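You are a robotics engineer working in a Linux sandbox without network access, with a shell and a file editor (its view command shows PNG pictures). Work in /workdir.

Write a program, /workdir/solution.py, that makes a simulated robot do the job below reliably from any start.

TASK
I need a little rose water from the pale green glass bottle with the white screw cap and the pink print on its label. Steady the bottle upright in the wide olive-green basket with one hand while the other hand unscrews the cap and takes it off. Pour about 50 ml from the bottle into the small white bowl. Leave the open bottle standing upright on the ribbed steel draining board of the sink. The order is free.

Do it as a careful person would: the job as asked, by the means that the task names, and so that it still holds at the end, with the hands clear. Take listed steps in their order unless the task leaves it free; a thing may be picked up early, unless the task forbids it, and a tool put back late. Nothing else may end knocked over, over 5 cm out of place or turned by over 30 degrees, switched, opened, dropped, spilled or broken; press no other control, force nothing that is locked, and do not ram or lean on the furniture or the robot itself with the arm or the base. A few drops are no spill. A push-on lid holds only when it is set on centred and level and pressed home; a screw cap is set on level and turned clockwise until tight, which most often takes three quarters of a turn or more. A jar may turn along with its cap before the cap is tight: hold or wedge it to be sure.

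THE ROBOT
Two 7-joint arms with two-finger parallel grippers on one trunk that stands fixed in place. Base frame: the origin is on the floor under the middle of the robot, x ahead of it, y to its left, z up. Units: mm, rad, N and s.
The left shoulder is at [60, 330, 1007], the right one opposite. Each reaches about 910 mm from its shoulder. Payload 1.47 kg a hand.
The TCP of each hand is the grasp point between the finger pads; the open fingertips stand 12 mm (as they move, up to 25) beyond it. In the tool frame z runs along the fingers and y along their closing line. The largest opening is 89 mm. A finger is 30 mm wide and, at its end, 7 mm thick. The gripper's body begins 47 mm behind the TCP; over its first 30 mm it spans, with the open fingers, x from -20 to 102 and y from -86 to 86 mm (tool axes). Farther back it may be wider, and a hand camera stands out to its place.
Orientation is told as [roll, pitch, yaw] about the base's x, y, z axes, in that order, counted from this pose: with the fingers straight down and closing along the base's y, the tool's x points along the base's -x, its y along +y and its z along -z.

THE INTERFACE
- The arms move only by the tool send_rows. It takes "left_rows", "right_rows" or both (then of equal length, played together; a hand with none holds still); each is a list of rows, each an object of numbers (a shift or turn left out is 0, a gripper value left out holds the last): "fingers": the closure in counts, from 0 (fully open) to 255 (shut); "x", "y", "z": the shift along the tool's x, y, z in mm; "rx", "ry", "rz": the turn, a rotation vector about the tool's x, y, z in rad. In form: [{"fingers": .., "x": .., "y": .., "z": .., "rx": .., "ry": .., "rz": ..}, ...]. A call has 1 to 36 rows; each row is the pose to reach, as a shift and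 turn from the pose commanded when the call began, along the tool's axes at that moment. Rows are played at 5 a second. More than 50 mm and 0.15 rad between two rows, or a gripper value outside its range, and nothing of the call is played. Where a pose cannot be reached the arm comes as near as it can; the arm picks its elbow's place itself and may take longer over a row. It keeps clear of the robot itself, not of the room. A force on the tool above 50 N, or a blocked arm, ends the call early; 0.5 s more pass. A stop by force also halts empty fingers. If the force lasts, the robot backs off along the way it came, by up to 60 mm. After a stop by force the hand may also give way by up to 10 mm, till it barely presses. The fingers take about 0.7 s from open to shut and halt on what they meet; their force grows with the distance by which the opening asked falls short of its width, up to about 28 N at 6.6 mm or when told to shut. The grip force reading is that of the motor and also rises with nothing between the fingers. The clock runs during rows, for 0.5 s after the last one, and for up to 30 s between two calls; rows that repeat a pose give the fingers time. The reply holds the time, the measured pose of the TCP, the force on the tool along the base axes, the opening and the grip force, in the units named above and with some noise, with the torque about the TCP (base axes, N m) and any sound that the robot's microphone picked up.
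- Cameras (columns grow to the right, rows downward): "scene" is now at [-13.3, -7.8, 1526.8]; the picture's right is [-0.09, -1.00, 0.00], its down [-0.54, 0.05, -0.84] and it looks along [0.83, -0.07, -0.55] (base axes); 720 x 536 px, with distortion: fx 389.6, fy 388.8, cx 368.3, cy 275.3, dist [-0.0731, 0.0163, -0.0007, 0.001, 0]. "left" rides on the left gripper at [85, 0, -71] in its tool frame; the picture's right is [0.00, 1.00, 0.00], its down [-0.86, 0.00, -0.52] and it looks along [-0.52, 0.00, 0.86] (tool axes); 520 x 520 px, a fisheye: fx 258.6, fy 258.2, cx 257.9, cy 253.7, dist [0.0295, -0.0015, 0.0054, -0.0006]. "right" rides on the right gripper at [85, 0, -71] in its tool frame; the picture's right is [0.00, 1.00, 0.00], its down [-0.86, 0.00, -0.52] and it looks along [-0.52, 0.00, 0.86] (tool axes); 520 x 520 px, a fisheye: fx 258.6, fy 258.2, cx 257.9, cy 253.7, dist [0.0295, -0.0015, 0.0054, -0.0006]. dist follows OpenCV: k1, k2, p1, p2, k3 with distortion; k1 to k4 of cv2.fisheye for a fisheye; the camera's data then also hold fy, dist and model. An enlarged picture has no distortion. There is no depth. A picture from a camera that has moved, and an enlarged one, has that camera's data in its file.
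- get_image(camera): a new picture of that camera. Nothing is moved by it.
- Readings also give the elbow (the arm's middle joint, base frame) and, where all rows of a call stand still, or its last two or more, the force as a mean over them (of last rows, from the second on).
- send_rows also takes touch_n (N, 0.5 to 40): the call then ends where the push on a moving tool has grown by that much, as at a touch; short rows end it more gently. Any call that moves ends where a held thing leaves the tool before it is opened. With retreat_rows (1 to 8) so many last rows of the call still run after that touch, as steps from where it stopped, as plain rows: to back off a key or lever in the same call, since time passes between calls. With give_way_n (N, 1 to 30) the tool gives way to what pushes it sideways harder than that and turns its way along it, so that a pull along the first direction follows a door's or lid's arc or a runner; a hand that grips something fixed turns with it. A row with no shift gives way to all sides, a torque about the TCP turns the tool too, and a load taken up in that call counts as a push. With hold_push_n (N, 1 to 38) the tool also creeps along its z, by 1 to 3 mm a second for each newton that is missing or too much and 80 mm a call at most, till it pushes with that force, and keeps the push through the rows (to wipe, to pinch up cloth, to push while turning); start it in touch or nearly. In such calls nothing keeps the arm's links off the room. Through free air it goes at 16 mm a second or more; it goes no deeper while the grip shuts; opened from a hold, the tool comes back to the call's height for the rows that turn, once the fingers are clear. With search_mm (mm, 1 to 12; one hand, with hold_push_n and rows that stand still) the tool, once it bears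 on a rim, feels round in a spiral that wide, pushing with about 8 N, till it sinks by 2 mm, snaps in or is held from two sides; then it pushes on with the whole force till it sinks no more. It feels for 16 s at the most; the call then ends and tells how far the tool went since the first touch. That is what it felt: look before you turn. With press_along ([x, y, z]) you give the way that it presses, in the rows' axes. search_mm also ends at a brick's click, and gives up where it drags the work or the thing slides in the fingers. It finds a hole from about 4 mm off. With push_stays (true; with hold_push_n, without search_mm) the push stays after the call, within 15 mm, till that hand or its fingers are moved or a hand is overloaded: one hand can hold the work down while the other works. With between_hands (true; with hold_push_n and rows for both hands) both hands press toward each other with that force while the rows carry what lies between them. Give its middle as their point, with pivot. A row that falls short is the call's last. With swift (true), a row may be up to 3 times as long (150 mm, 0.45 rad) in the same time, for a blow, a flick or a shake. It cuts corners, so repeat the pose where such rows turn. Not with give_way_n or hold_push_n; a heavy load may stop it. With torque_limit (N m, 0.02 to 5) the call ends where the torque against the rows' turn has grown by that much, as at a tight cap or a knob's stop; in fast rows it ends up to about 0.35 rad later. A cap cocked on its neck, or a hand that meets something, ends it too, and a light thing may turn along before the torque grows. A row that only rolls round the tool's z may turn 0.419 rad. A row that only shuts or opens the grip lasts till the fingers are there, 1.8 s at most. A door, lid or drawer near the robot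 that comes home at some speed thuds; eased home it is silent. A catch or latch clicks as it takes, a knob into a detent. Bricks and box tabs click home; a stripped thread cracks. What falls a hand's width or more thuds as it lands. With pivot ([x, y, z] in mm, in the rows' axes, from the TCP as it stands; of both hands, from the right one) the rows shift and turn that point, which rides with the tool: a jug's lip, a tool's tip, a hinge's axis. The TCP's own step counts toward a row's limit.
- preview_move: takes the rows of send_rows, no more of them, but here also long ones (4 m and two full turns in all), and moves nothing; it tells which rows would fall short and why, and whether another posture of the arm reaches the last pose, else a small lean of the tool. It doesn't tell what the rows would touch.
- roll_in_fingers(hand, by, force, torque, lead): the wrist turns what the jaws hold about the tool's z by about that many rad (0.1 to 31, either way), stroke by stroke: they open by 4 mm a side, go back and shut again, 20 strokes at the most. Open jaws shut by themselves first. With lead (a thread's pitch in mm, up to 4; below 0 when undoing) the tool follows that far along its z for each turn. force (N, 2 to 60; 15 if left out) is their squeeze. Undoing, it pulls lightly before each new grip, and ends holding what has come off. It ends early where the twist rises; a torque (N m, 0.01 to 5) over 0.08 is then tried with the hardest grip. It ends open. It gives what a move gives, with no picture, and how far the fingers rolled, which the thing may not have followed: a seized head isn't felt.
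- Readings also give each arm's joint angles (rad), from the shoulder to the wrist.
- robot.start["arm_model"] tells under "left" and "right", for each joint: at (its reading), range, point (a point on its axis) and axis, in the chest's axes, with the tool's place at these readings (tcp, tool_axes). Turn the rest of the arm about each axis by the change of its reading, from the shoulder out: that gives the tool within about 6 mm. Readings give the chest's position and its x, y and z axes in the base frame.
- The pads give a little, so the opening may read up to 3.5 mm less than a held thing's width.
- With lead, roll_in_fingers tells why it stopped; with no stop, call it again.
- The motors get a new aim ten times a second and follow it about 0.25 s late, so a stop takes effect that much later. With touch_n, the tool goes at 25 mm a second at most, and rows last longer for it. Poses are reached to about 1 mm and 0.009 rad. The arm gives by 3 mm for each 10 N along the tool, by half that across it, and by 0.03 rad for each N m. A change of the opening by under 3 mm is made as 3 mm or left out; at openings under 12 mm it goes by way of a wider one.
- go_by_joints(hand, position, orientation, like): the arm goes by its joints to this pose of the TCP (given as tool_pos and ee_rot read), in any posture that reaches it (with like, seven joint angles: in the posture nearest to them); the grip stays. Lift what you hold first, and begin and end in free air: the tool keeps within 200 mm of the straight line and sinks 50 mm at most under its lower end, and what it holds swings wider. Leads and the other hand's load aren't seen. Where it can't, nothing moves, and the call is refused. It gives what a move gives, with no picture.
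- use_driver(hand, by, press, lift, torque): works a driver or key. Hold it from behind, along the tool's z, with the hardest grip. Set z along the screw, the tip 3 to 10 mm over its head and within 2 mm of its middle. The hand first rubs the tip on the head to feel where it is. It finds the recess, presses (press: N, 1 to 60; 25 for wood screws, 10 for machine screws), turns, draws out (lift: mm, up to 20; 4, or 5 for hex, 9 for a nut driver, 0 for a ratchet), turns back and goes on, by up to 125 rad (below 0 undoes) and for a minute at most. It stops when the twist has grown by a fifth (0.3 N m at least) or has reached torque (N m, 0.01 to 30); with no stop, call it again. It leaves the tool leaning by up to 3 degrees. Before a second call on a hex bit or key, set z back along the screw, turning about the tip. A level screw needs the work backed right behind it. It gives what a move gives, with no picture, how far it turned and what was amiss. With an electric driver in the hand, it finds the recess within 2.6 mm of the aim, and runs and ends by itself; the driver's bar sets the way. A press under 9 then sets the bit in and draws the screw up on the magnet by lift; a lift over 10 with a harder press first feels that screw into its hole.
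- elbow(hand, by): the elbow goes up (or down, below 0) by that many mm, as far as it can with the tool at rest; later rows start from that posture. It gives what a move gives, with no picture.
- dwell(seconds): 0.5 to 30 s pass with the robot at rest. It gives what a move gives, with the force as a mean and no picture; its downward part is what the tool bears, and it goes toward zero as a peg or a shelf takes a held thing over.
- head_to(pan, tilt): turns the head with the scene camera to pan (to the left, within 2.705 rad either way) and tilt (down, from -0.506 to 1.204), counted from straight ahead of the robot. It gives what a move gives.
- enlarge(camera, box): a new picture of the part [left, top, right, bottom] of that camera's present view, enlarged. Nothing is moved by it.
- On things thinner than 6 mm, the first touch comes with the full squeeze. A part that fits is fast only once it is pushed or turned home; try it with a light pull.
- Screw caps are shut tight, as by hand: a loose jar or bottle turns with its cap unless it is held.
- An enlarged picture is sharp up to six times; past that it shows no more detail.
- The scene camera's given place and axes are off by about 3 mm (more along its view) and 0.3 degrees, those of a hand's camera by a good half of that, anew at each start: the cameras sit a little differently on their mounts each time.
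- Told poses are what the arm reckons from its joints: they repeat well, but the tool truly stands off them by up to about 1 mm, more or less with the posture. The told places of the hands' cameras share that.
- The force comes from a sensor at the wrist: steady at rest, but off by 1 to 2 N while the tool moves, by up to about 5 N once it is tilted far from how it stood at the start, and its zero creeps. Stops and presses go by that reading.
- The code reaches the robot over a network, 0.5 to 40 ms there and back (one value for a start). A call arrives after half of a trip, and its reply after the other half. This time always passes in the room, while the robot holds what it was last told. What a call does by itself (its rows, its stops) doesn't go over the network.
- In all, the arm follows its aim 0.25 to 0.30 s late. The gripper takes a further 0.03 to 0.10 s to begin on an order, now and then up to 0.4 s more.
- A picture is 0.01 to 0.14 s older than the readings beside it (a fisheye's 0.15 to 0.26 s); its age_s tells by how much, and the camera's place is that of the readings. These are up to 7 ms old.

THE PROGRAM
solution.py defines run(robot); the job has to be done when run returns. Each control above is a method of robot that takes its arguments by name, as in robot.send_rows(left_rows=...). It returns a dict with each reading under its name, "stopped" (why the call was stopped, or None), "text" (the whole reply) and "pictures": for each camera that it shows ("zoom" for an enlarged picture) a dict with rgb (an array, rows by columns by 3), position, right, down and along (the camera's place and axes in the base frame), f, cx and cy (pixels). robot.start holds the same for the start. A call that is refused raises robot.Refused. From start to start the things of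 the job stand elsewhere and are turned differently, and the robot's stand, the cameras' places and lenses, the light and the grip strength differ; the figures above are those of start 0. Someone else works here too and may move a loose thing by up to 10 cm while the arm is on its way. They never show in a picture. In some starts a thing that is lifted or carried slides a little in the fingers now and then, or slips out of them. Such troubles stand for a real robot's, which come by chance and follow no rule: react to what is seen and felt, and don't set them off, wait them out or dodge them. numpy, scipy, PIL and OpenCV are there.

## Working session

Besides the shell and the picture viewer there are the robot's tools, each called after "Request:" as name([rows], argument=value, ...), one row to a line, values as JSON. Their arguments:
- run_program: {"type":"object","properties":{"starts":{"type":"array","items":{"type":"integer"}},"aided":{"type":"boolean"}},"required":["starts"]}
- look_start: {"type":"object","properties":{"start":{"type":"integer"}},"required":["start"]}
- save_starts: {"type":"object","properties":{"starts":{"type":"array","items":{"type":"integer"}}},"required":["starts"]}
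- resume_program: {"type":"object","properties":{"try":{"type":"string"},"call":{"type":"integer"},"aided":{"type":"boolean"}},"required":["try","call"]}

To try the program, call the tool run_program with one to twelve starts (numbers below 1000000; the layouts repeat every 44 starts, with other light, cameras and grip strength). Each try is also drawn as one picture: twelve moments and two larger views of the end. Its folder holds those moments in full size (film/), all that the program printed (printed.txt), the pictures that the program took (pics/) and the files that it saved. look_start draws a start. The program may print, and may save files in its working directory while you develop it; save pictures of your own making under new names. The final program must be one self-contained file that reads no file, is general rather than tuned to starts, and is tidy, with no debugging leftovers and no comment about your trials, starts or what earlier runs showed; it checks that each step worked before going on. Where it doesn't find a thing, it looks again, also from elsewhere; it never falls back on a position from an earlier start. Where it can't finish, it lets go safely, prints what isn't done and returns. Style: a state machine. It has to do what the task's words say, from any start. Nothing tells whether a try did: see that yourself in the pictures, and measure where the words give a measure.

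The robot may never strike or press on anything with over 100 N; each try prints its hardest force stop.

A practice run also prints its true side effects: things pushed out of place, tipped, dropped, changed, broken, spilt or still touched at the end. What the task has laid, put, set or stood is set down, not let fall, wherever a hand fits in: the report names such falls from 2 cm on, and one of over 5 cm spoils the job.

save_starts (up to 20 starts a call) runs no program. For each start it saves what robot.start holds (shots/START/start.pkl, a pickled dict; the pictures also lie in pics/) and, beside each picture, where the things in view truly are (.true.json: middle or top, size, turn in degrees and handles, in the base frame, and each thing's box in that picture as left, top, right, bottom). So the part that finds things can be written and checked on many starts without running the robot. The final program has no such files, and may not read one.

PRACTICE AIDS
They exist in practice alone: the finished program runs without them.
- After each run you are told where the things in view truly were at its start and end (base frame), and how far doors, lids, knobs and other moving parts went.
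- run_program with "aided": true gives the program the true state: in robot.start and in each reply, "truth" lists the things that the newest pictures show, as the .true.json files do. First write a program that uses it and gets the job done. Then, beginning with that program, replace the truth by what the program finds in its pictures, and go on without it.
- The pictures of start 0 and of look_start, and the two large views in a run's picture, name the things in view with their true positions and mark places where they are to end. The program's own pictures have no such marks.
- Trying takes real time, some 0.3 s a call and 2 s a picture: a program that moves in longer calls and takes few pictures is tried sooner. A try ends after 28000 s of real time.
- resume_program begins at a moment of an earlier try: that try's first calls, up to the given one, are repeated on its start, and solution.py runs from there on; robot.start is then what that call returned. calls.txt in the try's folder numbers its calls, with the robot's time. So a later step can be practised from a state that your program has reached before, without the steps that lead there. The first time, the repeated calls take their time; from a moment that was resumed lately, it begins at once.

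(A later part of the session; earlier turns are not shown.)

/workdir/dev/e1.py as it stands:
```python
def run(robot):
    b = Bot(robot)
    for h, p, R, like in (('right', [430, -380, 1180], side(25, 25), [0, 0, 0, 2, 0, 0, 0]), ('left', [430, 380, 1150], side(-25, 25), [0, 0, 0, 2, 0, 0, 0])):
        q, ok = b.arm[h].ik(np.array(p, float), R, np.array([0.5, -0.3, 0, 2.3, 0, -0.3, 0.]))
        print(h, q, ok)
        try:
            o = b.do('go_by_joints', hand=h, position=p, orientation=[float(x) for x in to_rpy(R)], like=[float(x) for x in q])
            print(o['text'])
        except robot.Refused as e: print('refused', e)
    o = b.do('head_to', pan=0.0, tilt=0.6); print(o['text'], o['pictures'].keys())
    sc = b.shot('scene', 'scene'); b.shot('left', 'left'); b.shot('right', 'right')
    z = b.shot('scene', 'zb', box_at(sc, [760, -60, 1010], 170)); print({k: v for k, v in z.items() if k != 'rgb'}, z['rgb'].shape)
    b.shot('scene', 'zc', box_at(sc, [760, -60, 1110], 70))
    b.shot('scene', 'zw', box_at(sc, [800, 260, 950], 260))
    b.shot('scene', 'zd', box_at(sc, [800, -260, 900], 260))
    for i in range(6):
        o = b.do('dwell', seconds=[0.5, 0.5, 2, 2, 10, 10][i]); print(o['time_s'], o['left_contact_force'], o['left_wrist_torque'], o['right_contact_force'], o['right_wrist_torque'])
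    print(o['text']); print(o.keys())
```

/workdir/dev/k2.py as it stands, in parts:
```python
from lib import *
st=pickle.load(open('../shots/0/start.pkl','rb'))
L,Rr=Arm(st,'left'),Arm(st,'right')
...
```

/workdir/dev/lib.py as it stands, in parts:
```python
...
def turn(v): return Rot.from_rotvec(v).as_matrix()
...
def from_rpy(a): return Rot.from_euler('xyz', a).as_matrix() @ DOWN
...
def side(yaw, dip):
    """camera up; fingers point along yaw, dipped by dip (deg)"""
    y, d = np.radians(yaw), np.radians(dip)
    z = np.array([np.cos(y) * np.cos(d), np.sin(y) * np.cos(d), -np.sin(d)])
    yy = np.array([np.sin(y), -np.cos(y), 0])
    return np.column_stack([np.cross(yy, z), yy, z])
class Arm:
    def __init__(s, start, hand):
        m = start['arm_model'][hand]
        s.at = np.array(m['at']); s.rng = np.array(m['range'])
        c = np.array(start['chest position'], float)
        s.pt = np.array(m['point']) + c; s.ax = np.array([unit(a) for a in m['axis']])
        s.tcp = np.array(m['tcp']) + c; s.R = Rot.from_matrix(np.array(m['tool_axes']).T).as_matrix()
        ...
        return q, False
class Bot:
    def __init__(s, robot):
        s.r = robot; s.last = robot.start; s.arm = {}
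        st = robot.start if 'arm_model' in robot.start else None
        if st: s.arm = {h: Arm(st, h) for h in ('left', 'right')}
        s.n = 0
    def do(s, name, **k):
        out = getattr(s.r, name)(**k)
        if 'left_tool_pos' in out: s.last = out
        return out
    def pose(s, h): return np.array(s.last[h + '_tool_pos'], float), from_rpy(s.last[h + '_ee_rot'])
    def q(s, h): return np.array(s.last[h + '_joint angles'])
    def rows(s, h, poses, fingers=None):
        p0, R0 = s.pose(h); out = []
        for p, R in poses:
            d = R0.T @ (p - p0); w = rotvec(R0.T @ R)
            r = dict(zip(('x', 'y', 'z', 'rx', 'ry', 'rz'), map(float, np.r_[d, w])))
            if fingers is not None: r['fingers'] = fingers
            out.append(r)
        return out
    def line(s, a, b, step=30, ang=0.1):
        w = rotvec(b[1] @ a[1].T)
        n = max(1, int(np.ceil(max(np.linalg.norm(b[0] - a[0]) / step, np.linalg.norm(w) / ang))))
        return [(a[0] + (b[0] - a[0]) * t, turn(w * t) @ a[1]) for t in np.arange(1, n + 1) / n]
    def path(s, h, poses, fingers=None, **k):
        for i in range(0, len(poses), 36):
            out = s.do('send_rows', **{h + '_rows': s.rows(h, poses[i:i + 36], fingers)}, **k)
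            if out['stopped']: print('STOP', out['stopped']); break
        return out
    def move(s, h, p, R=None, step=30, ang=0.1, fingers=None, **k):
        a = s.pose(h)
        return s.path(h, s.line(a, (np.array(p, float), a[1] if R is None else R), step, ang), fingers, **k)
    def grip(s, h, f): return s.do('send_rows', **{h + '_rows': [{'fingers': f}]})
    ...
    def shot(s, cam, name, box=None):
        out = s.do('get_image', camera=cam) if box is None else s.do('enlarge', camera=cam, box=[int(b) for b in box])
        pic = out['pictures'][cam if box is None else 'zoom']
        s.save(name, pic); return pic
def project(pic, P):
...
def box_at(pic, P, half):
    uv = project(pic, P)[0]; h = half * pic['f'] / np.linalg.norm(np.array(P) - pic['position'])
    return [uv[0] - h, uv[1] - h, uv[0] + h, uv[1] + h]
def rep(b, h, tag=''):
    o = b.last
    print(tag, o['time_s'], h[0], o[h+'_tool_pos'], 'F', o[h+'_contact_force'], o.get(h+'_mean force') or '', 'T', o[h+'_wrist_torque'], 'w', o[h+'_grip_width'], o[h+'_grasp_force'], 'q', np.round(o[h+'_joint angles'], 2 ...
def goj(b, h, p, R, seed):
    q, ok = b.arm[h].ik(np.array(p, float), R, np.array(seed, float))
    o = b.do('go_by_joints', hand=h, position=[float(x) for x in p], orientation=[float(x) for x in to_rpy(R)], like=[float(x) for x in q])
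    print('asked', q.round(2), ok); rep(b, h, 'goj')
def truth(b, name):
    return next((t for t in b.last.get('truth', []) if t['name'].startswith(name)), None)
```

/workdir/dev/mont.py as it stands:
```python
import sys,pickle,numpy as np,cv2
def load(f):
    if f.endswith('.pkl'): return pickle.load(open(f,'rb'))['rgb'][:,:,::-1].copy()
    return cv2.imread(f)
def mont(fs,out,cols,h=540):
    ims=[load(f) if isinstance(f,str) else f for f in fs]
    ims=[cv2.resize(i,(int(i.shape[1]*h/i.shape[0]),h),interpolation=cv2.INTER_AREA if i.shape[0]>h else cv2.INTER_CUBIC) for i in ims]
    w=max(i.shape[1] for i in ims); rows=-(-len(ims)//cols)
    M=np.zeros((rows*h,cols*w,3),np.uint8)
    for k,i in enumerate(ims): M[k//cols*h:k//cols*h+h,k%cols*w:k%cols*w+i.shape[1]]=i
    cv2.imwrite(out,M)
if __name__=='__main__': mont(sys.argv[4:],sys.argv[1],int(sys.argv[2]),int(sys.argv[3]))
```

```bash
cd /workdir/dev; cat > m2.py <<'E'
from lib import *
from mont import mont
D='../runs/006_start0/'
ims=[]
for z,s,ax in (('z1','st1',0),('z2','st2',1),('z3','st2',1),('z4','st2',1)):
    pic=pickle.load(open(D+z+'.pkl','rb')); st=pickle.load(open(D+s+'.pk','rb'))
    p=np.array(st['left_tool_pos']); R=from_rpy(st['left_ee_rot'])
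    u,v=np.meshgrid(np.arange(-300,60,0.5),np.arange(130,-130,-0.5))
    uv=project(pic,p+u.reshape(-1,1)*R[:,2]+v.reshape(-1,1)*R[:,ax]).reshape(*u.shape,2).astype(np.float32)
    im=cv2.remap(pic['rgb'][:,:,::-1].copy(),uv[...,0],uv[...,1],cv2.INTER_LINEAR)
    im=(255*(im/255.)**0.7).astype(np.uint8)
    for a in range(-300,60,50): cv2.line(im,((a+300)*2,0),((a+300)*2,520),(0,255,0),1); cv2.putText(im,str(a),((a+300)*2,12),0,0.4,(0,0,255))
    for a in range(-100,130,50): cv2.line(im,(0,(130-a)*2),(720,(130-a)*2),(0,255,0),1); cv2.putText(im,str(a),(0,(130-a)*2),0,0.4,(0,0,255))
    ims.append(im)
mont(ims,'../pics/a.png',2,520)
E
python3 m2.py
```

```text
(no output)
```

View /workdir/pics/a.png

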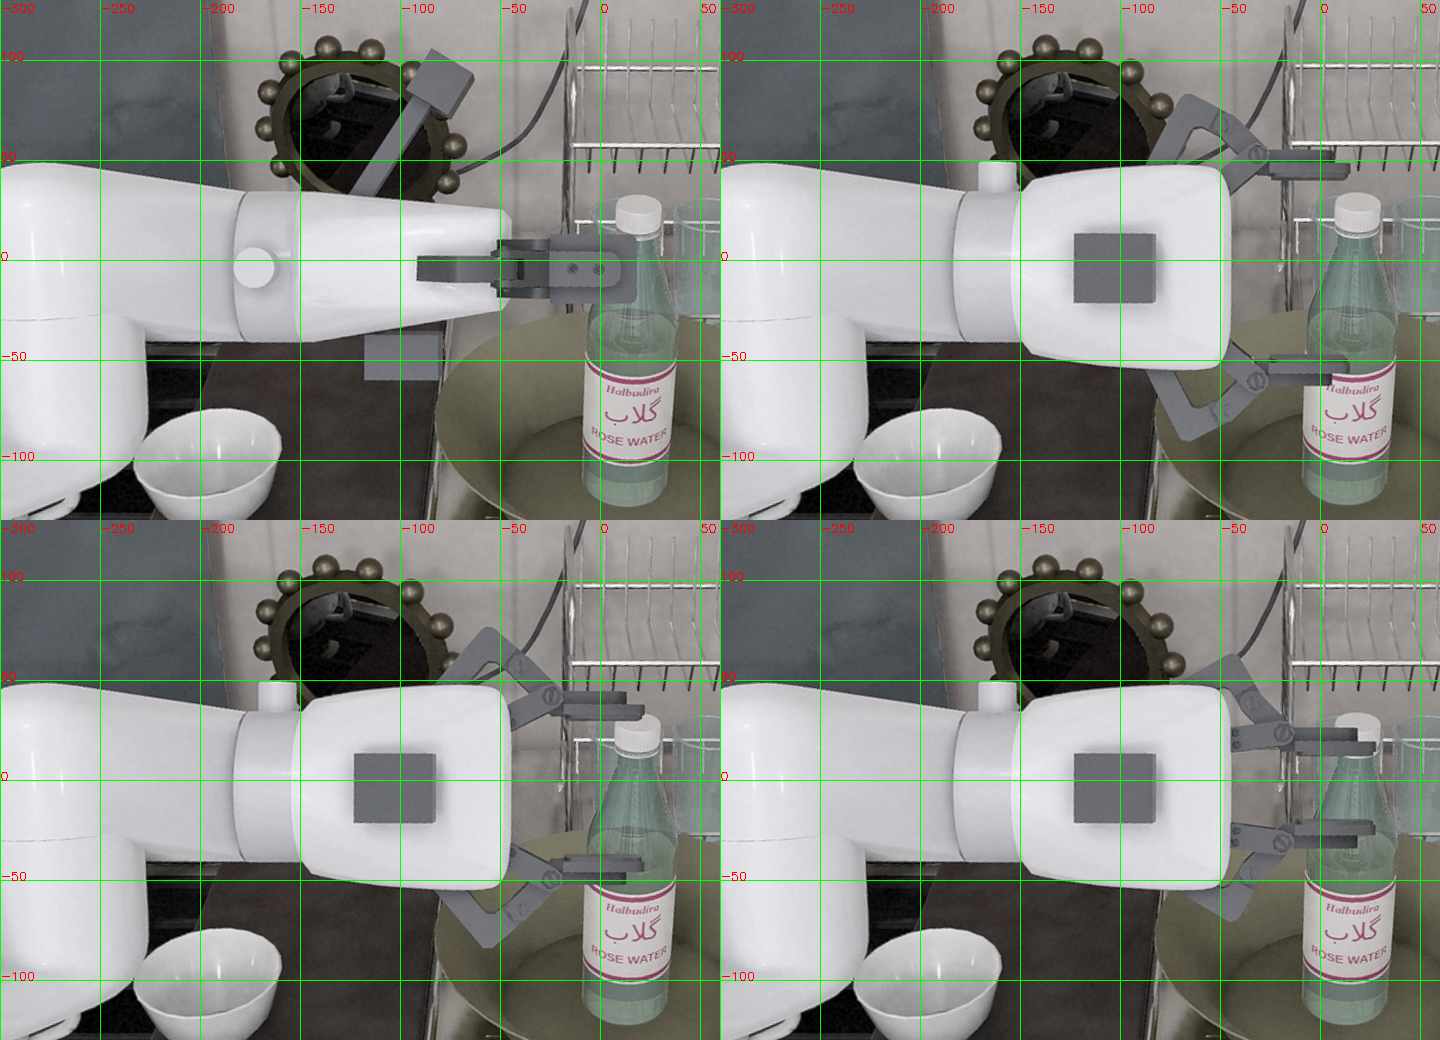

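```bash
cd /workdir; cat > dev/e2.py <<'E'
def run(robot):
    b = Bot(robot)
    B = np.array([760, -60, 0.])
    goj(b, 'right', [480, -330, 1220], side(25, 20), [0.3, -0.8, -0.3, 2.3, 0, 0.3, 0.])
    RL = side(-35, 14)
    G = B + [0, 0, 1006] - 3 * RL[:, 2]
    goj(b, 'left', G - 150 * RL[:, 2] + [0, 0, 60], RL, [-0.2, 0.5, 0.7, 2.0, 0, -0.7, -0.7])
    b.do('head_to', pan=0.0, tilt=0.55)
    b.move('left', G - 70 * RL[:, 2] + [0, 0, 15], RL); rep(b, 'left')
    b.move('left', G, RL, step=15, touch_n=8); rep(b, 'left')
    b.do('dwell', seconds=1); rep(b, 'left')
    b.grip('left', 255); rep(b, 'left', 'grip')
    b.shot('left', 'left3')
    C = B + [0, 0, 1144]
    def at(a, up=0, back=0):
        R = side(a, 20); return C + [0, 0, up] - (10 + back) * R[:, 2], R
    def arc(a0, a1, u0=0, u1=0):
        n = int(np.ceil(abs(a1 - a0) / 7.)); return [at(a0 + (a1 - a0) * t, u0 + (u1 - u0) * t) for t in np.arange(1, n + 1) / n]
    b.move('right', *at(0, 0, 100)); rep(b, 'right')
    b.shot('right', 'right1')
    b.move('right', *at(0), step=15, touch_n=8, fingers=120); rep(b, 'right')
    b.shot('right', 'right2')
    for k in range(10):
        b.grip('right', 255); rep(b, 'right', 'grip')
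        if k == 0: b.shot('right', 'right3'); b.shot('left', 'left4')
        for a0, a in ((0, 10), (10, 30), (30, 60)):
            b.path('right', arc(a0, a, a0 / 150, a / 150)); rep(b, 'right', 'turn%d' % a)
        rep(b, 'left', '   ')
        b.move('right', *at(60, 3.4)); rep(b, 'right', 'pull')
        b.shot('right', 'rr%d' % k)
        print(truth(b, 'lid'), truth(b, 'bottle'))
        if b.last['right_contact_force'][2] > -1.5:
            print('free?'); b.move('right', *at(60, 30), step=5, touch_n=6); rep(b, 'right', 'lift')
            if not b.last['stopped']: break
        b.move('right', *at(60))
        b.grip('right', 135)
        b.path('right', arc(60, 0)); rep(b, 'right', 'back')
    b.shot('right', 'right4'); b.shot('left', 'left5'); b.shot('scene', 'scene')
E
cat dev/lib.py dev/e2.py > solution.py
```

```text
(no output)
```

Request:
run_program(starts=[0], aided=true)

```text
start 0: the program ran to its end; ended at 76 s after 63 calls; force stops 0; side effects: bottle rose water is still touched; bottle rose water/cap is still touched; picture: runs/007_start0/film.png
truly, at the start (base frame, mm): bottle of rose water middle [760.0, -60.0, 1018.0], turned -90.0 degrees; white bowl middle [727.0, 260.0, 920.0], turned 134.0 degrees; draining board top [740.0, -200.0, 890.0], turned -90.0 degrees; lid middle [760.0, -60.0, 1137.0], turned -90.0 degrees
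truly, at the end (base frame, mm): bottle of rose water middle [761.0, -60.0, 1018.0], turned -89.0 degrees; white bowl middle [727.0, 260.0, 920.0], turned 134.0 degrees; draining board top [740.0, -200.0, 890.0], turned -90.0 degrees; lid middle [761.0, -59.0, 1170.0], turned -150.0 degrees; herb basket middle [760.0, -60.0, 929.0], turned -90.0 degrees; tumbler middle [999.0, -74.0, 963.0], turned -40.0 degrees; tumbler middle [999.0, -152.0, 963.0], turned -26.0 degrees; programme dial middle [596.0, -10.0, 765.0], turned to 0.0 degrees (shut 0.0, open 120.0); tumbler middle [1000.0, -228.0, 963.0], turned -132.0 degrees; washer power key middle [600.0, -140.0, 755.0], slid to -0.0 (shut 0.0, open 3.0); dish rack middle [1030.0, -190.0, 1039.0], turned -90.0 degrees; washer start key middle [600.0, -240.0, 755.0], slid to -0.0 (shut 0.0, open 3.0); tumbler middle [1001.0, -307.0, 963.0], turned -26.0 degrees; detergent drawer middle [667.0, 194.0, 763.0], slid to 0.0 (shut 0.0, open 160.0); table mirror middle [1070.0, 180.0, 1027.0], turned -102.0 degrees; plug of the gas range middle [1182.0, -40.0, 1210.0], turned -90.0 degrees
truly, parts that move: programme dial turns from 0 (shut) to 120 (open) degrees: 0 at the start, 0 to 0 on the way, 0 at the end; detergent drawer slides from 0 (shut) to 160 (open) mm: 0 at the start, 0 to 0 on the way, 0 at the end; washer power key slides from 0 (shut) to 3 (open) mm: -0 at the start, -0 to -0 on the way, -0 at the end; washer start key slides from 0 (shut) to 3 (open) mm: -0 at the start, -0 to -0 on the way, -0 at the end
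.45, 0.12] w 31.6 28.0 q [-2.41, -0.56, 2.34, 1.38, 1.68, 1.09, -1.62] 
    61.1 l [758.8, -58.2, 1007.4] F [1.3, 0.7, 0.6]  T [0.16, 0.36, -0.01] w 66.8 27.8 q [0.1, 0.84, 0.6, 1.57, 0.1, -0.47, -0.53] 
pull 61.9 r [755.6, -68.0, 1150.0] F [-3.4, 0.2, 5.6]  T [0.32, 0.48, 0.13] w 31.6 27.7 q [-2.41, -0.56, 2.34, 1.38, 1.68, 1.09, -1.61] 
{'name': 'lid', 'centre': [761.0, -60.0, 1140.0], 'size': [32.0, 32.0, 16.0], 'yaw': 149.0, 'tilt': 1, 'foot_top_z': [1132.0, 1148.0]} {'name': 'bottle of rose water', 'centre': [761.0, -60.0, 1018.0], 'size': [68.0, 68.0, 248.0], 'yaw': -89.0, 'tilt': 0, 'foot_top_z': [894.0, 1142.0]}
free?
STOP stopped in row 4 (right hand): the force on the tool changed by as much as was asked; the commanded pose now lies on the row's line, as far along as the tool got
lift 63.2 r [755.8, -68.4, 1150.0] F [-1.2, 0.2, -0.6]  T [0.19, 0.32, 0.12] w 31.6 27.9 q [-2.43, -0.55, 2.36, 1.37, 1.66, 1.08, -1.61] stopped in row 4 (right hand): the force on the tool changed by as much as was asked; the commanded pose now lies on the row's line, as far along as the tool got
back 67.4 r [749.8, -59.7, 1147.1] F [0.6, 0.2, 0.1]  T [-0.04, 0.02, 0.03] w 41.2 0.0 q [-1.71, -0.94, 1.76, 1.58, 1.12, 0.19, -0.2] 
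grip 68.5 r [749.7, -59.8, 1147.6] F [0.2, 0.6, 0.9] [0.44, 0.36, 0.43] T [0.0, 0.06, 0.09] w 31.2 27.7 q [-1.71, -0.94, 1.76, 1.58, 1.12, 0.19, -0.2] 
turn10 69.5 r [750.5, -61.5, 1147.8] F [-1.3, 1.1, 2.1]  T [-0.02, 0.07, 0.08] w 31.2 27.9 q [-1.84, -0.66, 2.09, 1.58, 1.27, 0.04, -0.68] 
turn30 70.6 r [751.6, -64.1, 1147.9] F [-1.5, 0.7, 2.8]  T [0.15, 0.18, 0.08] w 31.2 28.0 q [-2.19, -0.42, 2.47, 1.56, 1.65, 0.27, -1.47] 
turn60 72.2 r [756.0, -68.8, 1148.1] F [0.3, 0.5, 2.6]  T [0.08, 0.01, 0.13] w 31.2 27.4 q [-2.52, -0.51, 2.51, 1.38, 1.6, 1.02, -1.63] 
    72.2 l [759.0, -58.6, 1007.4] F [0.4, -0.6, 0.6]  T [0.2, 0.09, -0.14] w 66.8 27.7 q [0.1, 0.84, 0.6, 1.57, 0.1, -0.47, -0.53] 
pull 73.7 r [755.8, -69.1, 1150.9] F [0.5, 0.4, 0.1]  T [-0.02, 0.01, 0.1] w 31.2 27.8 q [-2.51, -0.51, 2.5, 1.38, 1.59, 1.02, -1.62] 
{'name': 'lid', 'centre': [762.0, -61.0, 1143.0], 'size': [32.0, 32.0, 16.0], 'yaw': -151.0, 'tilt': 1, 'foot_top_z': [1135.0, 1152.0]} {'name': 'bottle of rose water', 'centre': [761.0, -60.0, 1018.0], 'size': [68.0, 68.0, 248.0], 'yaw': -89.0, 'tilt': 0, 'foot_top_z': [894.0, 1142.0]}
free?
lift 75.6 r [755.2, -67.8, 1176.9] F [0.5, 0.2, 0.2]  T [-0.01, 0.0, 0.07] w 31.2 28.0 q [-2.51, -0.51, 2.48, 1.32, 1.57, 1.05, -1.56]
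```

```bash
cd /workdir/runs/007_start0; cut -c1-125 printed.txt | grep -v '^STOP' | head -62; python3 ../../dev/mont.py ../../pics/a.png 4 450 left3.pkl right1.pkl right2.pkl right3.pkl left4.pkl right4.pkl left5.pkl scene.pkl
```

```text
asked [ 0.61 -1.   -0.58  2.59 -0.07  0.29 -0.44] True
goj 3.0 r [480.1, -329.8, 1219.7] F [0.5, 0.0, 0.5]  T [-0.03, 0.06, 0.07] w 88.8 0.2 q [0.6, -1.0, -0.58, 2.59, -0.05, 0.28,
asked [-0.48  0.32  1.01  2.2  -0.07 -0.54 -0.23] True
goj 6.7 l [638.6, 25.5, 1103.1] F [0.3, 0.8, 0.2]  T [-0.02, 0.04, -0.14] w 88.8 0.0 q [-0.47, 0.31, 0.99, 2.2, -0.09, -0.54,
 9.1 l [702.4, -19.6, 1037.9] F [0.3, 0.6, 0.6]  T [0.01, 0.09, -0.11] w 88.8 0.1 q [-0.1, 0.64, 0.74, 1.91, 0.03, -0.59, -0.
 12.6 l [757.4, -58.2, 1007.6] F [0.4, 0.5, 0.4]  T [0.01, 0.07, -0.09] w 88.8 0.0 q [0.09, 0.86, 0.62, 1.58, 0.07, -0.51, -0
 14.2 l [757.2, -58.0, 1007.3] F [0.4, 0.6, 0.6] [0.45, 0.67, 0.55] T [0.02, 0.1, -0.1] w 88.8 0.0 q [0.09, 0.86, 0.62, 1.58,
grip 15.8 l [757.2, -58.2, 1007.3] F [0.7, 0.8, 0.5] [0.4, 0.63, 0.69] T [0.03, 0.23, -0.14] w 67.2 27.9 q [0.09, 0.86, 0.62,
 18.7 r [656.4, -59.2, 1180.9] F [0.4, -0.1, 0.5]  T [-0.02, 0.08, 0.08] w 88.8 0.1 q [-1.25, -0.59, 1.52, 1.98, 0.03, 0.05, 
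 23.3 r [750.1, -60.7, 1147.9] F [0.3, 0.1, 0.2]  T [-0.04, 0.04, 0.03] w 47.2 0.0 q [-1.81, -0.66, 1.96, 1.69, 0.06, 0.02, 0
grip 24.4 r [750.1, -59.8, 1148.3] F [0.3, 2.2, 1.0] [0.4, 1.08, 0.75] T [0.01, 0.06, 0.06] w 31.2 28.1 q [-1.81, -0.66, 1.96
turn10 25.5 r [751.1, -61.3, 1148.5] F [-1.1, 2.9, 1.8]  T [0.19, 0.1, -0.19] w 31.2 28.0 q [-2.05, -0.47, 2.28, 1.73, -0.03,
turn30 28.1 r [751.8, -64.2, 1148.7] F [-1.5, 3.1, 4.5]  T [0.11, 0.2, 0.05] w 31.2 27.2 q [-1.92, -0.57, 2.04, 1.57, 1.81, 0
turn60 29.7 r [754.5, -67.8, 1149.0] F [0.5, 3.6, 5.0]  T [0.17, 0.23, 0.08] w 31.2 27.7 q [-2.3, -0.63, 2.14, 1.4, 1.8, 1.18
    29.7 l [757.0, -58.5, 1007.4] F [-0.1, -1.5, 0.8]  T [0.12, 0.05, -0.13] w 67.2 27.7 q [0.09, 0.85, 0.62, 1.58, 0.08, -0.
pull 30.4 r [755.7, -67.4, 1149.2] F [-1.9, 3.1, 2.4]  T [0.38, 0.1, 0.1] w 31.2 27.7 q [-2.3, -0.64, 2.14, 1.38, 1.79, 1.18,
{'name': 'lid', 'centre': [761.0, -60.0, 1138.0], 'size': [32.0, 32.0, 16.0], 'yaw': -30.0, 'tilt': 0, 'foot_top_z': [1130.0,
free?
lift 31.6 r [756.4, -68.4, 1149.1] F [-0.7, 2.0, -0.1]  T [0.09, 0.01, 0.09] w 31.2 28.1 q [-2.31, -0.64, 2.13, 1.38, 1.79, 1
back 35.7 r [750.9, -60.3, 1148.2] F [0.4, -0.5, 0.3]  T [-0.01, 0.05, 0.09] w 42.4 0.1 q [-1.7, -1.02, 1.69, 1.56, 1.23, 0.2
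grip 36.6 r [750.5, -59.9, 1147.4] F [0.3, 0.6, 0.4] [0.44, 0.05, 0.46] T [-0.03, 0.04, 0.02] w 31.2 27.8 q [-1.7, -1.02, 1.6
turn10 37.5 r [750.5, -61.3, 1147.3] F [0.0, 0.0, 1.3]  T [0.11, 0.06, 0.1] w 31.2 27.4 q [-1.78, -0.77, 1.93, 1.56, 1.46, 0.
turn30 38.7 r [751.5, -64.3, 1147.7] F [-0.6, 0.0, 1.6]  T [0.08, 0.27, 0.12] w 31.2 27.9 q [-1.94, -0.56, 2.08, 1.57, 1.79, 
turn60 40.3 r [755.2, -67.9, 1148.1] F [-2.0, 1.6, 0.6]  T [0.26, 0.31, 0.13] w 31.2 27.3 q [-2.33, -0.61, 2.19, 1.39, 1.76, 
    40.3 l [758.3, -58.6, 1007.3] F [0.7, 0.6, 0.4]  T [0.04, 0.35, -0.12] w 67.2 27.7 q [0.1, 0.85, 0.61, 1.57, 0.1, -0.48, 
pull 41.0 r [755.3, -67.8, 1148.1] F [-2.4, 1.4, -1.3]  T [0.27, 0.43, 0.12] w 31.2 27.9 q [-2.33, -0.61, 2.19, 1.39, 1.76, 1
{'name': 'lid', 'centre': [761.0, -60.0, 1139.0], 'size': [32.0, 32.0, 16.0], 'yaw': 30.0, 'tilt': 0, 'foot_top_z': [1131.0, 
free?
lift 42.2 r [755.8, -68.2, 1148.2] F [-0.3, 1.1, -1.1]  T [0.13, 0.26, 0.11] w 31.2 27.6 q [-2.33, -0.62, 2.18, 1.38, 1.76, 1
back 46.4 r [750.3, -59.1, 1147.2] F [0.2, 0.0, 0.1]  T [-0.03, 0.01, 0.04] w 42.0 0.0 q [-1.7, -1.0, 1.7, 1.56, 1.21, 0.25, 
grip 47.3 r [750.3, -59.6, 1147.5] F [0.2, 0.1, 0.1] [0.24, -0.04, 0.19] T [-0.02, 0.01, 0.04] w 31.2 28.0 q [-1.7, -1.0, 1.7
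turn10 48.2 r [750.2, -61.6, 1147.4] F [1.2, 0.5, 1.0]  T [-0.33, 0.02, 0.05] w 31.2 27.3 q [-1.78, -0.75, 1.96, 1.56, 1.42, 
turn30 49.4 r [751.9, -64.6, 1147.6] F [-0.9, -0.3, 1.4]  T [-0.31, -0.05, 0.07] w 31.2 28.1 q [-1.99, -0.52, 2.17, 1.56, 1.7
turn60 51.0 r [755.6, -68.5, 1147.9] F [-0.3, -0.4, 0.0]  T [-0.26, -0.3, 0.09] w 31.2 27.8 q [-2.37, -0.58, 2.26, 1.39, 1.73
    51.0 l [758.6, -58.5, 1007.6] F [0.7, 1.0, 0.4]  T [0.17, 0.28, -0.11] w 67.2 27.9 q [0.1, 0.84, 0.6, 1.57, 0.1, -0.47, -
pull 51.7 r [756.2, -67.8, 1148.0] F [0.5, -0.2, -5.4]  T [-0.13, -0.37, 0.12] w 31.2 28.4 q [-2.36, -0.58, 2.26, 1.39, 1.72,
{'name': 'lid', 'centre': [762.0, -60.0, 1140.0], 'size': [32.0, 32.0, 16.0], 'yaw': 89.0, 'tilt': 1, 'foot_top_z': [1131.0, 
back 56.5 r [749.9, -59.4, 1149.2] F [0.3, 0.2, 0.4]  T [-0.04, 0.05, 0.02] w 42.0 0.1 q [-1.71, -0.97, 1.72, 1.57, 1.16, 0.2
grip 57.4 r [749.8, -59.9, 1149.5] F [1.6, 0.6, 0.2] [0.52, 0.1, 0.38] T [-0.03, 0.04, 0.11] w 31.6 28.2 q [-1.71, -0.97, 1.7
turn10 58.4 r [750.0, -61.4, 1149.3] F [-1.5, 0.9, 2.9]  T [0.2, 0.17, 0.07] w 31.6 27.7 q [-1.81, -0.7, 2.02, 1.57, 1.35, 0.
turn30 59.6 r [751.1, -64.6, 1149.3] F [-2.7, 0.8, 5.1]  T [0.36, 0.29, 0.06] w 31.6 28.2 q [-2.07, -0.46, 2.31, 1.56, 1.7, 0
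turn60 61.1 r [755.5, -67.6, 1150.0] F [-2.8, 0.0, 6.9]  T [0.32, 0.45, 0.12] w 31.6 28.0 q [-2.41, -0.56, 2.34, 1.38, 1.68, 
    61.1 l [758.8, -58.2, 1007.4] F [1.3, 0.7, 0.6]  T [0.16, 0.36, -0.01] w 66.8 27.8 q [0.1, 0.84, 0.6, 1.57, 0.1, -0.47, -
pull 61.9 r [755.6, -68.0, 1150.0] F [-3.4, 0.2, 5.6]  T [0.32, 0.48, 0.13] w 31.6 27.7 q [-2.41, -0.56, 2.34, 1.38, 1.68, 1.
{'name': 'lid', 'centre': [761.0, -60.0, 1140.0], 'size': [32.0, 32.0, 16.0], 'yaw': 149.0, 'tilt': 1, 'foot_top_z': [1132.0,
free?
lift 63.2 r [755.8, -68.4, 1150.0] F [-1.2, 0.2, -0.6]  T [0.19, 0.32, 0.12] w 31.6 27.9 q [-2.43, -0.55, 2.36, 1.37, 1.66, 1
back 67.4 r [749.8, -59.7, 1147.1] F [0.6, 0.2, 0.1]  T [-0.04, 0.02, 0.03] w 41.2 0.0 q [-1.71, -0.94, 1.76, 1.58, 1.12, 0.1
grip 68.5 r [749.7, -59.8, 1147.6] F [0.2, 0.6, 0.9] [0.44, 0.36, 0.43] T [0.0, 0.06, 0.09] w 31.2 27.7 q [-1.71, -0.94, 1.76
turn10 69.5 r [750.5, -61.5, 1147.8] F [-1.3, 1.1, 2.1]  T [-0.02, 0.07, 0.08] w 31.2 27.9 q [-1.84, -0.66, 2.09, 1.58, 1.27,
turn30 70.6 r [751.6, -64.1, 1147.9] F [-1.5, 0.7, 2.8]  T [0.15, 0.18, 0.08] w 31.2 28.0 q [-2.19, -0.42, 2.47, 1.56, 1.65, 
turn60 72.2 r [756.0, -68.8, 1148.1] F [0.3, 0.5, 2.6]  T [0.08, 0.01, 0.13] w 31.2 27.4 q [-2.52, -0.51, 2.51, 1.38, 1.6, 1.
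    72.2 l [759.0, -58.6, 1007.4] F [0.4, -0.6, 0.6]  T [0.2, 0.09, -0.14] w 66.8 27.7 q [0.1, 0.84, 0.6, 1.57, 0.1, -0.47, -
pull 73.7 r [755.8, -69.1, 1150.9] F [0.5, 0.4, 0.1]  T [-0.02, 0.01, 0.1] w 31.2 27.8 q [-2.51, -0.51, 2.5, 1.38, 1.59, 1.02
{'name': 'lid', 'centre': [762.0, -61.0, 1143.0], 'size': [32.0, 32.0, 16.0], 'yaw': -151.0, 'tilt': 1, 'foot_top_z': [1135.0
free?
lift 75.6 r [755.2, -67.8, 1176.9] F [0.5, 0.2, 0.2]  T [-0.01, 0.0, 0.07] w 31.2 28.0 q [-2.51, -0.51, 2.48, 1.32, 1.57, 1.0
```

View /workdir/pics/a.png

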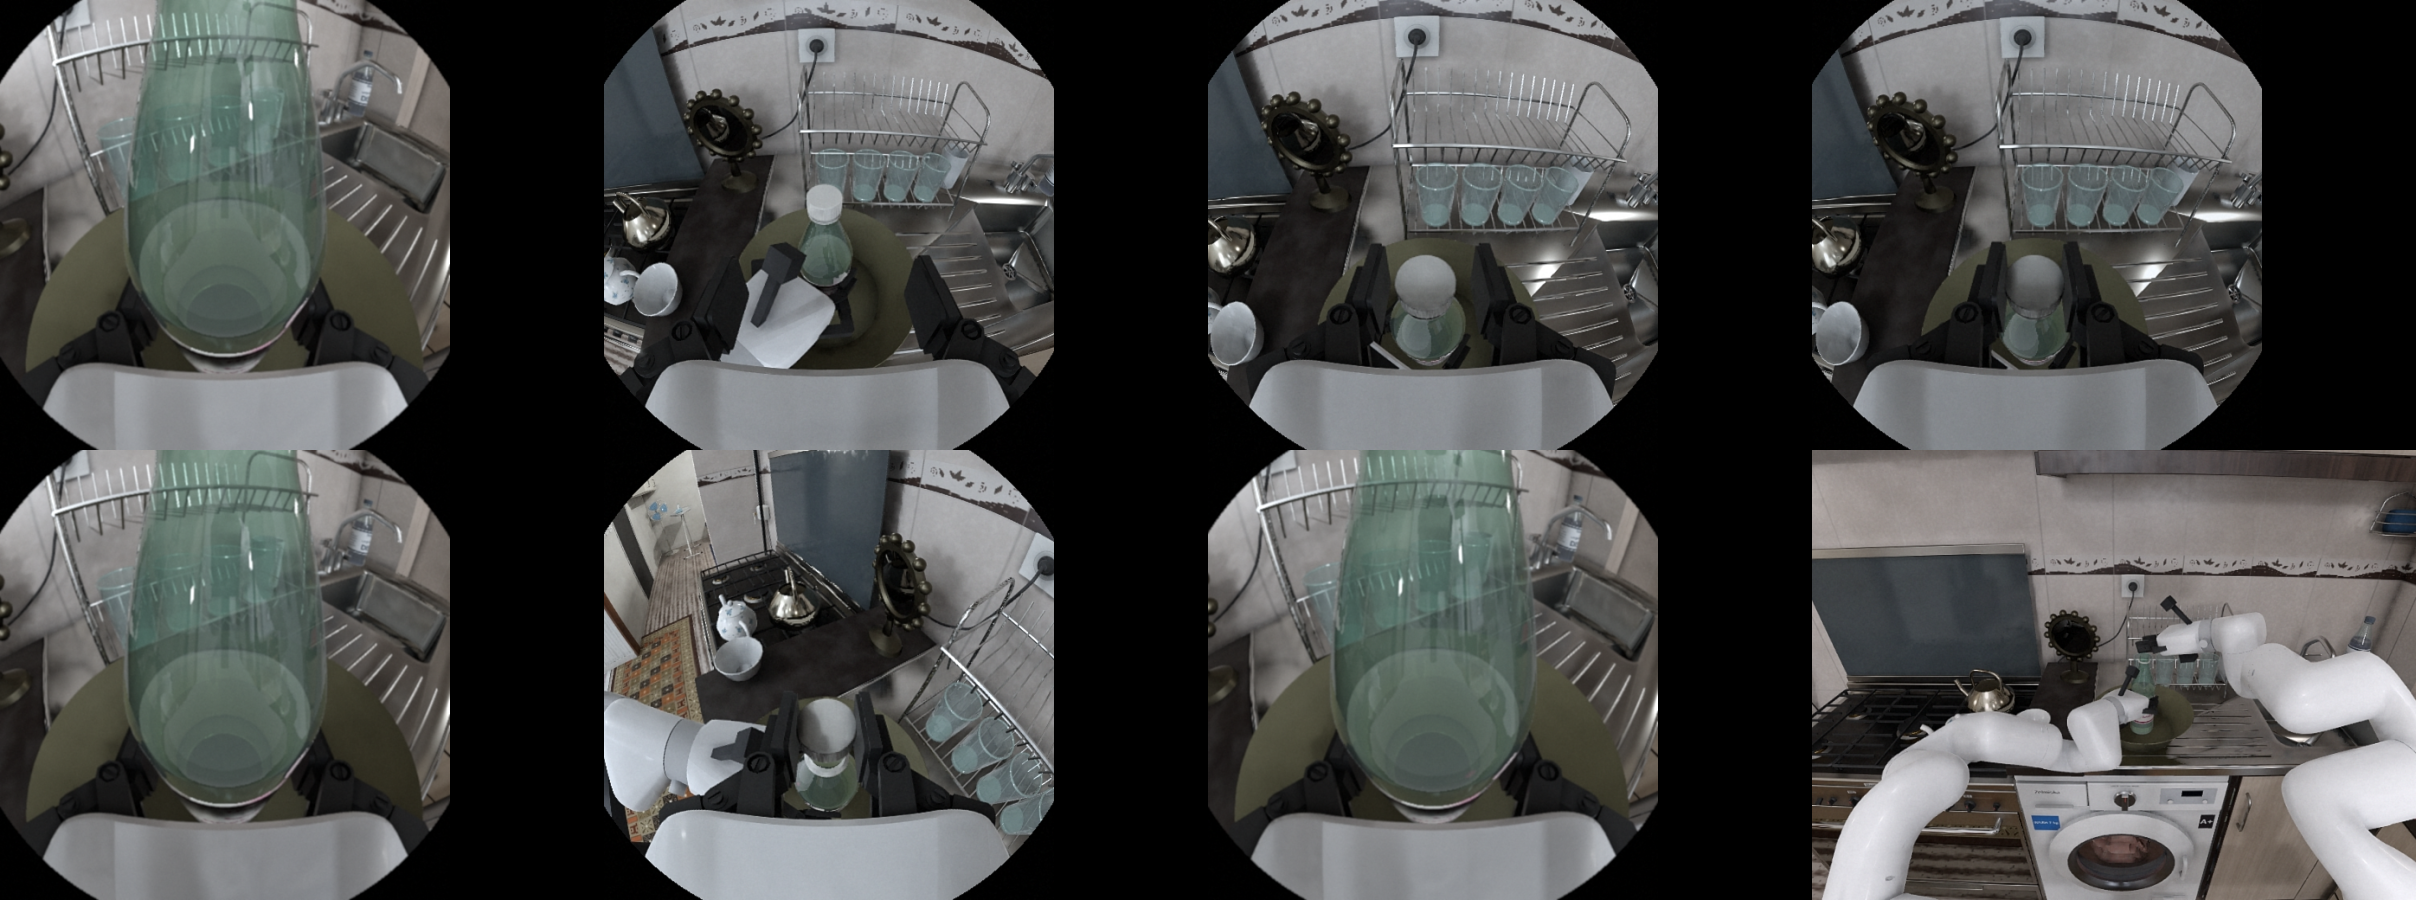

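```bash
cd /workdir; python3 - <<'E'
import pickle,re
st=pickle.load(open('shots/0/start.pkl','rb'))
s=open('dev/lib.py').read()
s=s.replace("class Bot:", "MODEL = %r\nclass Bot:"%({'arm_model':st['arm_model'],'chest position':st['chest position']},))
s=s.replace("""        st = robot.start if 'arm_model' in robot.start else None
""","""        st = robot.start if 'arm_model' in robot.start else MODEL
        s.cmd = {h: s.pose(h) for h in ('left', 'right')}
""")
s=s.replace("p0, R0 = s.pose(h); out = []","p0, R0 = s.cmd[h]; out = []")
s=s.replace("""            if out['stopped']: print('STOP', out['stopped']); break
""","""            s.cmd[h] = s.pose(h) if out['stopped'] else poses[i:i + 36][-1]
            if out['stopped']: print('STOP', out['stopped'][:60]); break
""")
s=s.replace("        a = s.pose(h)\n","        a = s.cmd[h]\n")
s=s.replace("    print('asked', q.round(2), ok); rep","    b.cmd[h] = (np.array(p, float), R)\n    print('asked', q.round(2), ok); rep")
s+='''
def look_at(eye, target):
    """tool pose whose camera sits at eye and looks at target, camera up"""
    d = np.array(target, float) - eye
    R = side(np.degrees(np.arctan2(d[1], d[0])), np.degrees(np.arctan2(-d[2], np.hypot(d[0], d[1]))) - 31.2)
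    return np.array(eye, float) - R @ [85, 0, -71], R
def wg(b, tag, sec=2.0, h='left'):
    o = b.do('dwell', seconds=sec); print(tag, o['time_s'], o[h + '_mean force'], o[h + '_wrist_torque'], o[h + '_tool_pos'], o[h + '_grip_width'], [l for l in o['text'].split('\\n') if 'sound' in l or 'hear' in l]); return np.array(o[h + '_mean force'])
'''
open('dev/lib.py','w').write(s)
E
cat > dev/e4.py <<'E'
def run(robot):
    b = Bot(robot)
    W = np.array([727, 260, 951.])
    p, R = b.pose('right'); b.move('right', p + [0, 0, 40]); b.move('right', [560, -330, 1250], side(40, 20))
    p, R = b.pose('left')
    lip = R.T @ (np.array([761, -60, 1142]) - p); ax = R.T @ Z
    b.move('left', p + [0, 0, 100]); wg(b, 'lifted'); wg(b, 'lifted')
    def pour(th, z, psi=0, phi=-55):
        d = np.array([np.cos(np.radians(phi)), np.sin(np.radians(phi)), 0])
        R = turn(np.radians(th) * np.cross(Z, d)) @ side(psi, 14)
        return np.array([W[0], W[1], z]) - 10 * d - R @ lip, R
    b.move('left', *pour(0, 1230)); rep(b, 'left'); wg(b, 'upright')
    b.path('left', [pour(t, 1010 + 220 * (np.cos(np.radians(t)) - np.cos(np.radians(70))) / (1 - np.cos(np.radians(70)))) for t in np.linspace(0, 70, 20)[1:]]); rep(b, 'left')
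    b.move('right', *look_at([690, -20, 1200], W + [0, 0, 20])); rep(b, 'right')
    sc = b.shot('scene', 'scene'); rp = b.shot('right', 'right')
    for i in range(5): wg(b, 'at70')
    b.shot('right', 'z70', box_at(rp, W + [0, 0, 20], 90)); b.shot('scene', 's70', box_at(sc, W + [0, 40, 20], 160))
    w0 = wg(b, 'at70')
    for th in range(72, 95, 1):
        b.move('left', *pour(th, 1005))
        for k in range(2): w = wg(b, 'th%d' % th, 1.0)
        if th % 2 == 0 or w[2] - w0[2] > 0.15: b.shot('right', 'z%d' % th, box_at(rp, W + [0, 0, 20], 90))
        if w[2] - w0[2] > 0.6: break
    b.shot('scene', 's80', box_at(sc, W + [0, 40, 20], 160)); b.shot('left', 'l80')
    b.move('left', *pour(70, 1010))
    for i in range(4): wg(b, 'at70')
    b.shot('right', 'zend', box_at(rp, W + [0, 0, 20], 90)); b.shot('scene', 'send', box_at(sc, W, 80))
E
cat dev/lib.py dev/e4.py > solution.py
```

```text
(no output)
```

Request:
resume_program(try="runs/007_start0", call=63, aided=true)

```text
start 0: the program ran to its end; ended at 214 s after 109 calls; force stops 0; side effects: bottle rose water tipped; bottle rose water is still touched; bottle rose water/cap is still touched; picture: runs/008_start0/film.png
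truly, at the start (base frame, mm): bottle of rose water middle [760.0, -60.0, 1018.0], turned -90.0 degrees; white bowl middle [727.0, 260.0, 920.0], turned 134.0 degrees; draining board top [740.0, -200.0, 890.0], turned -90.0 degrees; lid middle [760.0, -60.0, 1137.0], turned -90.0 degrees
truly, at the end (base frame, mm): bottle of rose water middle [657.0, 364.0, 964.0], turned -54.0 degrees; white bowl middle [727.0, 260.0, 920.0], turned 134.0 degrees; draining board top [740.0, -200.0, 890.0], turned -90.0 degrees; lid middle [701.0, 50.0, 1100.0], turned -128.0 degrees; teapot lid middle [755.0, 493.0, 927.0], turned -90.0 degrees; china teapot middle [754.0, 498.0, 868.0], turned 100.0 degrees; herb basket middle [760.0, -60.0, 929.0], turned -90.0 degrees; detergent drawer middle [667.0, 194.0, 763.0], slid to 0.0 (shut 0.0, open 160.0); minute timer middle [626.0, 385.0, 690.0], turned to 0.0 degrees (shut 0.0, open 300.0); back right burner knob middle [626.0, 470.0, 690.0], turned to 0.0 degrees (shut 0.0, open 160.0); front right burner knob middle [626.0, 540.0, 690.0], turned to 0.0 degrees (shut 0.0, open 160.0); steel kettle middle [952.0, 499.0, 905.0], turned 75.0 degrees; tumbler middle [999.0, -74.0, 963.0], turned -40.0 degrees; programme dial middle [596.0, -10.0, 765.0], turned to 0.0 degrees (shut 0.0, open 120.0); front left burner knob middle [626.0, 620.0, 690.0], turned to 0.0 degrees (shut 0.0, open 160.0); tumbler middle [999.0, -152.0, 963.0], turned -26.0 degrees
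truly, parts that move: programme dial turns from 0 (shut) to 120 (open) degrees: 0 at the start, 0 to 0 on the way, 0 at the end; detergent drawer slides from 0 (shut) to 160 (open) mm: 0 at the start, 0 to 0 on the way, 0 at the end; washer power key slides from 0 (shut) to 3 (open) mm: -0 at the start, -0 to -0 on the way, -0 at the end; washer start key slides from 0 (shut) to 3 (open) mm: -0 at the start, -0 to -0 on the way, -0 at the end; minute timer turns from 0 (shut) to 300 (open) degrees: 0 at the start, 0 to 0 on the way, 0 at the end; back right burner knob turns from 0 (shut) to 160 (open) degrees: 0 at the start, 0 to 0 on the way, 0 at the end; front right burner knob turns from 0 (shut) to 160 (open) degrees: 0 at the start, 0 to 0 on the way, 0 at the end; front left burner knob turns from 0 (shut) to 160 (open) degrees: 0 at the start, 0 to 0 on the way, 0 at the end
8.4] [-0.22, 0.03, 0.02] [646.3, 377.4, 982.2] 66.8 []
th82 155.4 [0.14, 0.13, -8.52] [-0.24, 0.01, -0.01] [645.5, 377.4, 984.2] 66.8 []
th82 156.9 [0.15, 0.11, -8.52] [-0.23, 0.01, -0.01] [645.5, 377.4, 984.2] 66.8 []
th83 159.2 [0.34, 0.16, -8.44] [-0.22, 0.04, 0.02] [645.3, 378.1, 986.6] 66.8 []
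th83 160.8 [0.33, 0.16, -8.43] [-0.22, 0.03, 0.01] [645.2, 378.1, 986.5] 66.8 []
th84 163.0 [0.18, 0.06, -8.52] [-0.22, 0.01, 0.0] [645.9, 378.8, 988.8] 66.8 []
th84 164.5 [0.18, 0.07, -8.5] [-0.22, 0.01, 0.0] [645.9, 378.8, 988.8] 66.8 []
th85 166.8 [0.18, 0.13, -8.42] [-0.22, 0.02, 0.01] [645.1, 378.5, 991.1] 66.8 []
th85 168.3 [0.18, 0.11, -8.4] [-0.23, 0.03, 0.01] [645.1, 378.5, 991.0] 66.8 []
th86 170.6 [0.14, -0.02, -8.53] [-0.2, 0.02, 0.03] [644.7, 378.9, 993.9] 66.8 []
th86 172.1 [0.14, -0.02, -8.52] [-0.2, 0.02, 0.03] [644.7, 378.9, 993.8] 66.8 []
th87 174.4 [0.35, 0.06, -8.44] [-0.23, 0.04, 0.03] [644.7, 379.0, 995.6] 66.8 []
th87 175.9 [0.36, 0.05, -8.44] [-0.22, 0.03, 0.02] [644.7, 379.0, 995.6] 66.8 []
th88 178.1 [0.27, -0.02, -8.55] [-0.19, 0.03, 0.04] [645.0, 379.0, 998.5] 66.8 []
th88 179.7 [0.27, -0.02, -8.55] [-0.21, 0.03, 0.03] [645.0, 379.0, 998.6] 66.8 []
th89 181.9 [0.28, 0.11, -8.51] [-0.2, 0.03, 0.02] [645.1, 379.2, 1000.8] 66.8 []
th89 183.5 [0.25, 0.13, -8.49] [-0.2, 0.03, 0.01] [645.1, 379.2, 1000.8] 66.8 []
th90 185.7 [0.22, 0.03, -8.54] [-0.18, 0.03, 0.02] [644.8, 379.4, 1002.5] 66.8 []
th90 187.2 [0.21, 0.01, -8.55] [-0.18, 0.03, 0.03] [644.8, 379.4, 1002.5] 66.8 []
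th91 189.5 [0.31, -0.01, -8.58] [-0.18, 0.03, 0.04] [645.1, 379.2, 1005.2] 66.8 []
th91 191.0 [0.32, 0.0, -8.59] [-0.19, 0.03, 0.03] [645.1, 379.2, 1005.2] 66.8 []
th92 193.3 [0.31, -0.06, -8.41] [-0.19, 0.04, 0.03] [644.7, 379.1, 1007.4] 66.8 []
th92 194.8 [0.31, -0.06, -8.42] [-0.19, 0.05, 0.04] [644.6, 379.1, 1007.4] 66.8 []
th93 197.1 [0.34, -0.14, -8.42] [-0.18, 0.05, 0.03] [644.9, 378.9, 1010.0] 66.8 []
th93 198.6 [0.33, -0.13, -8.32] [-0.18, 0.06, 0.04] [644.9, 378.9, 1010.0] 66.8 []
th94 200.8 [0.22, -0.02, -8.17] [-0.17, 0.05, 0.05] [645.0, 379.1, 1012.6] 66.8 []
th94 202.4 [0.23, -0.03, -8.08] [-0.18, 0.04, 0.03] [645.0, 379.1, 1012.6] 66.8 []
at70 206.5 [0.14, 0.06, -7.97] [-0.21, 0.02, 0.01] [649.1, 371.6, 962.3] 66.8 []
at70 209.0 [0.17, 0.06, -7.95] [-0.22, 0.03, 0.01] [649.1, 371.6, 962.3] 66.8 []
at70 211.5 [0.17, 0.07, -7.98] [-0.22, 0.02, 0.01] [649.1, 371.6, 962.3] 66.8 []
at70 214.1 [0.15, 0.07, -7.99] [-0.22, 0.03, 0.0] [649.1, 371.6, 962.3] 66.8 []
```

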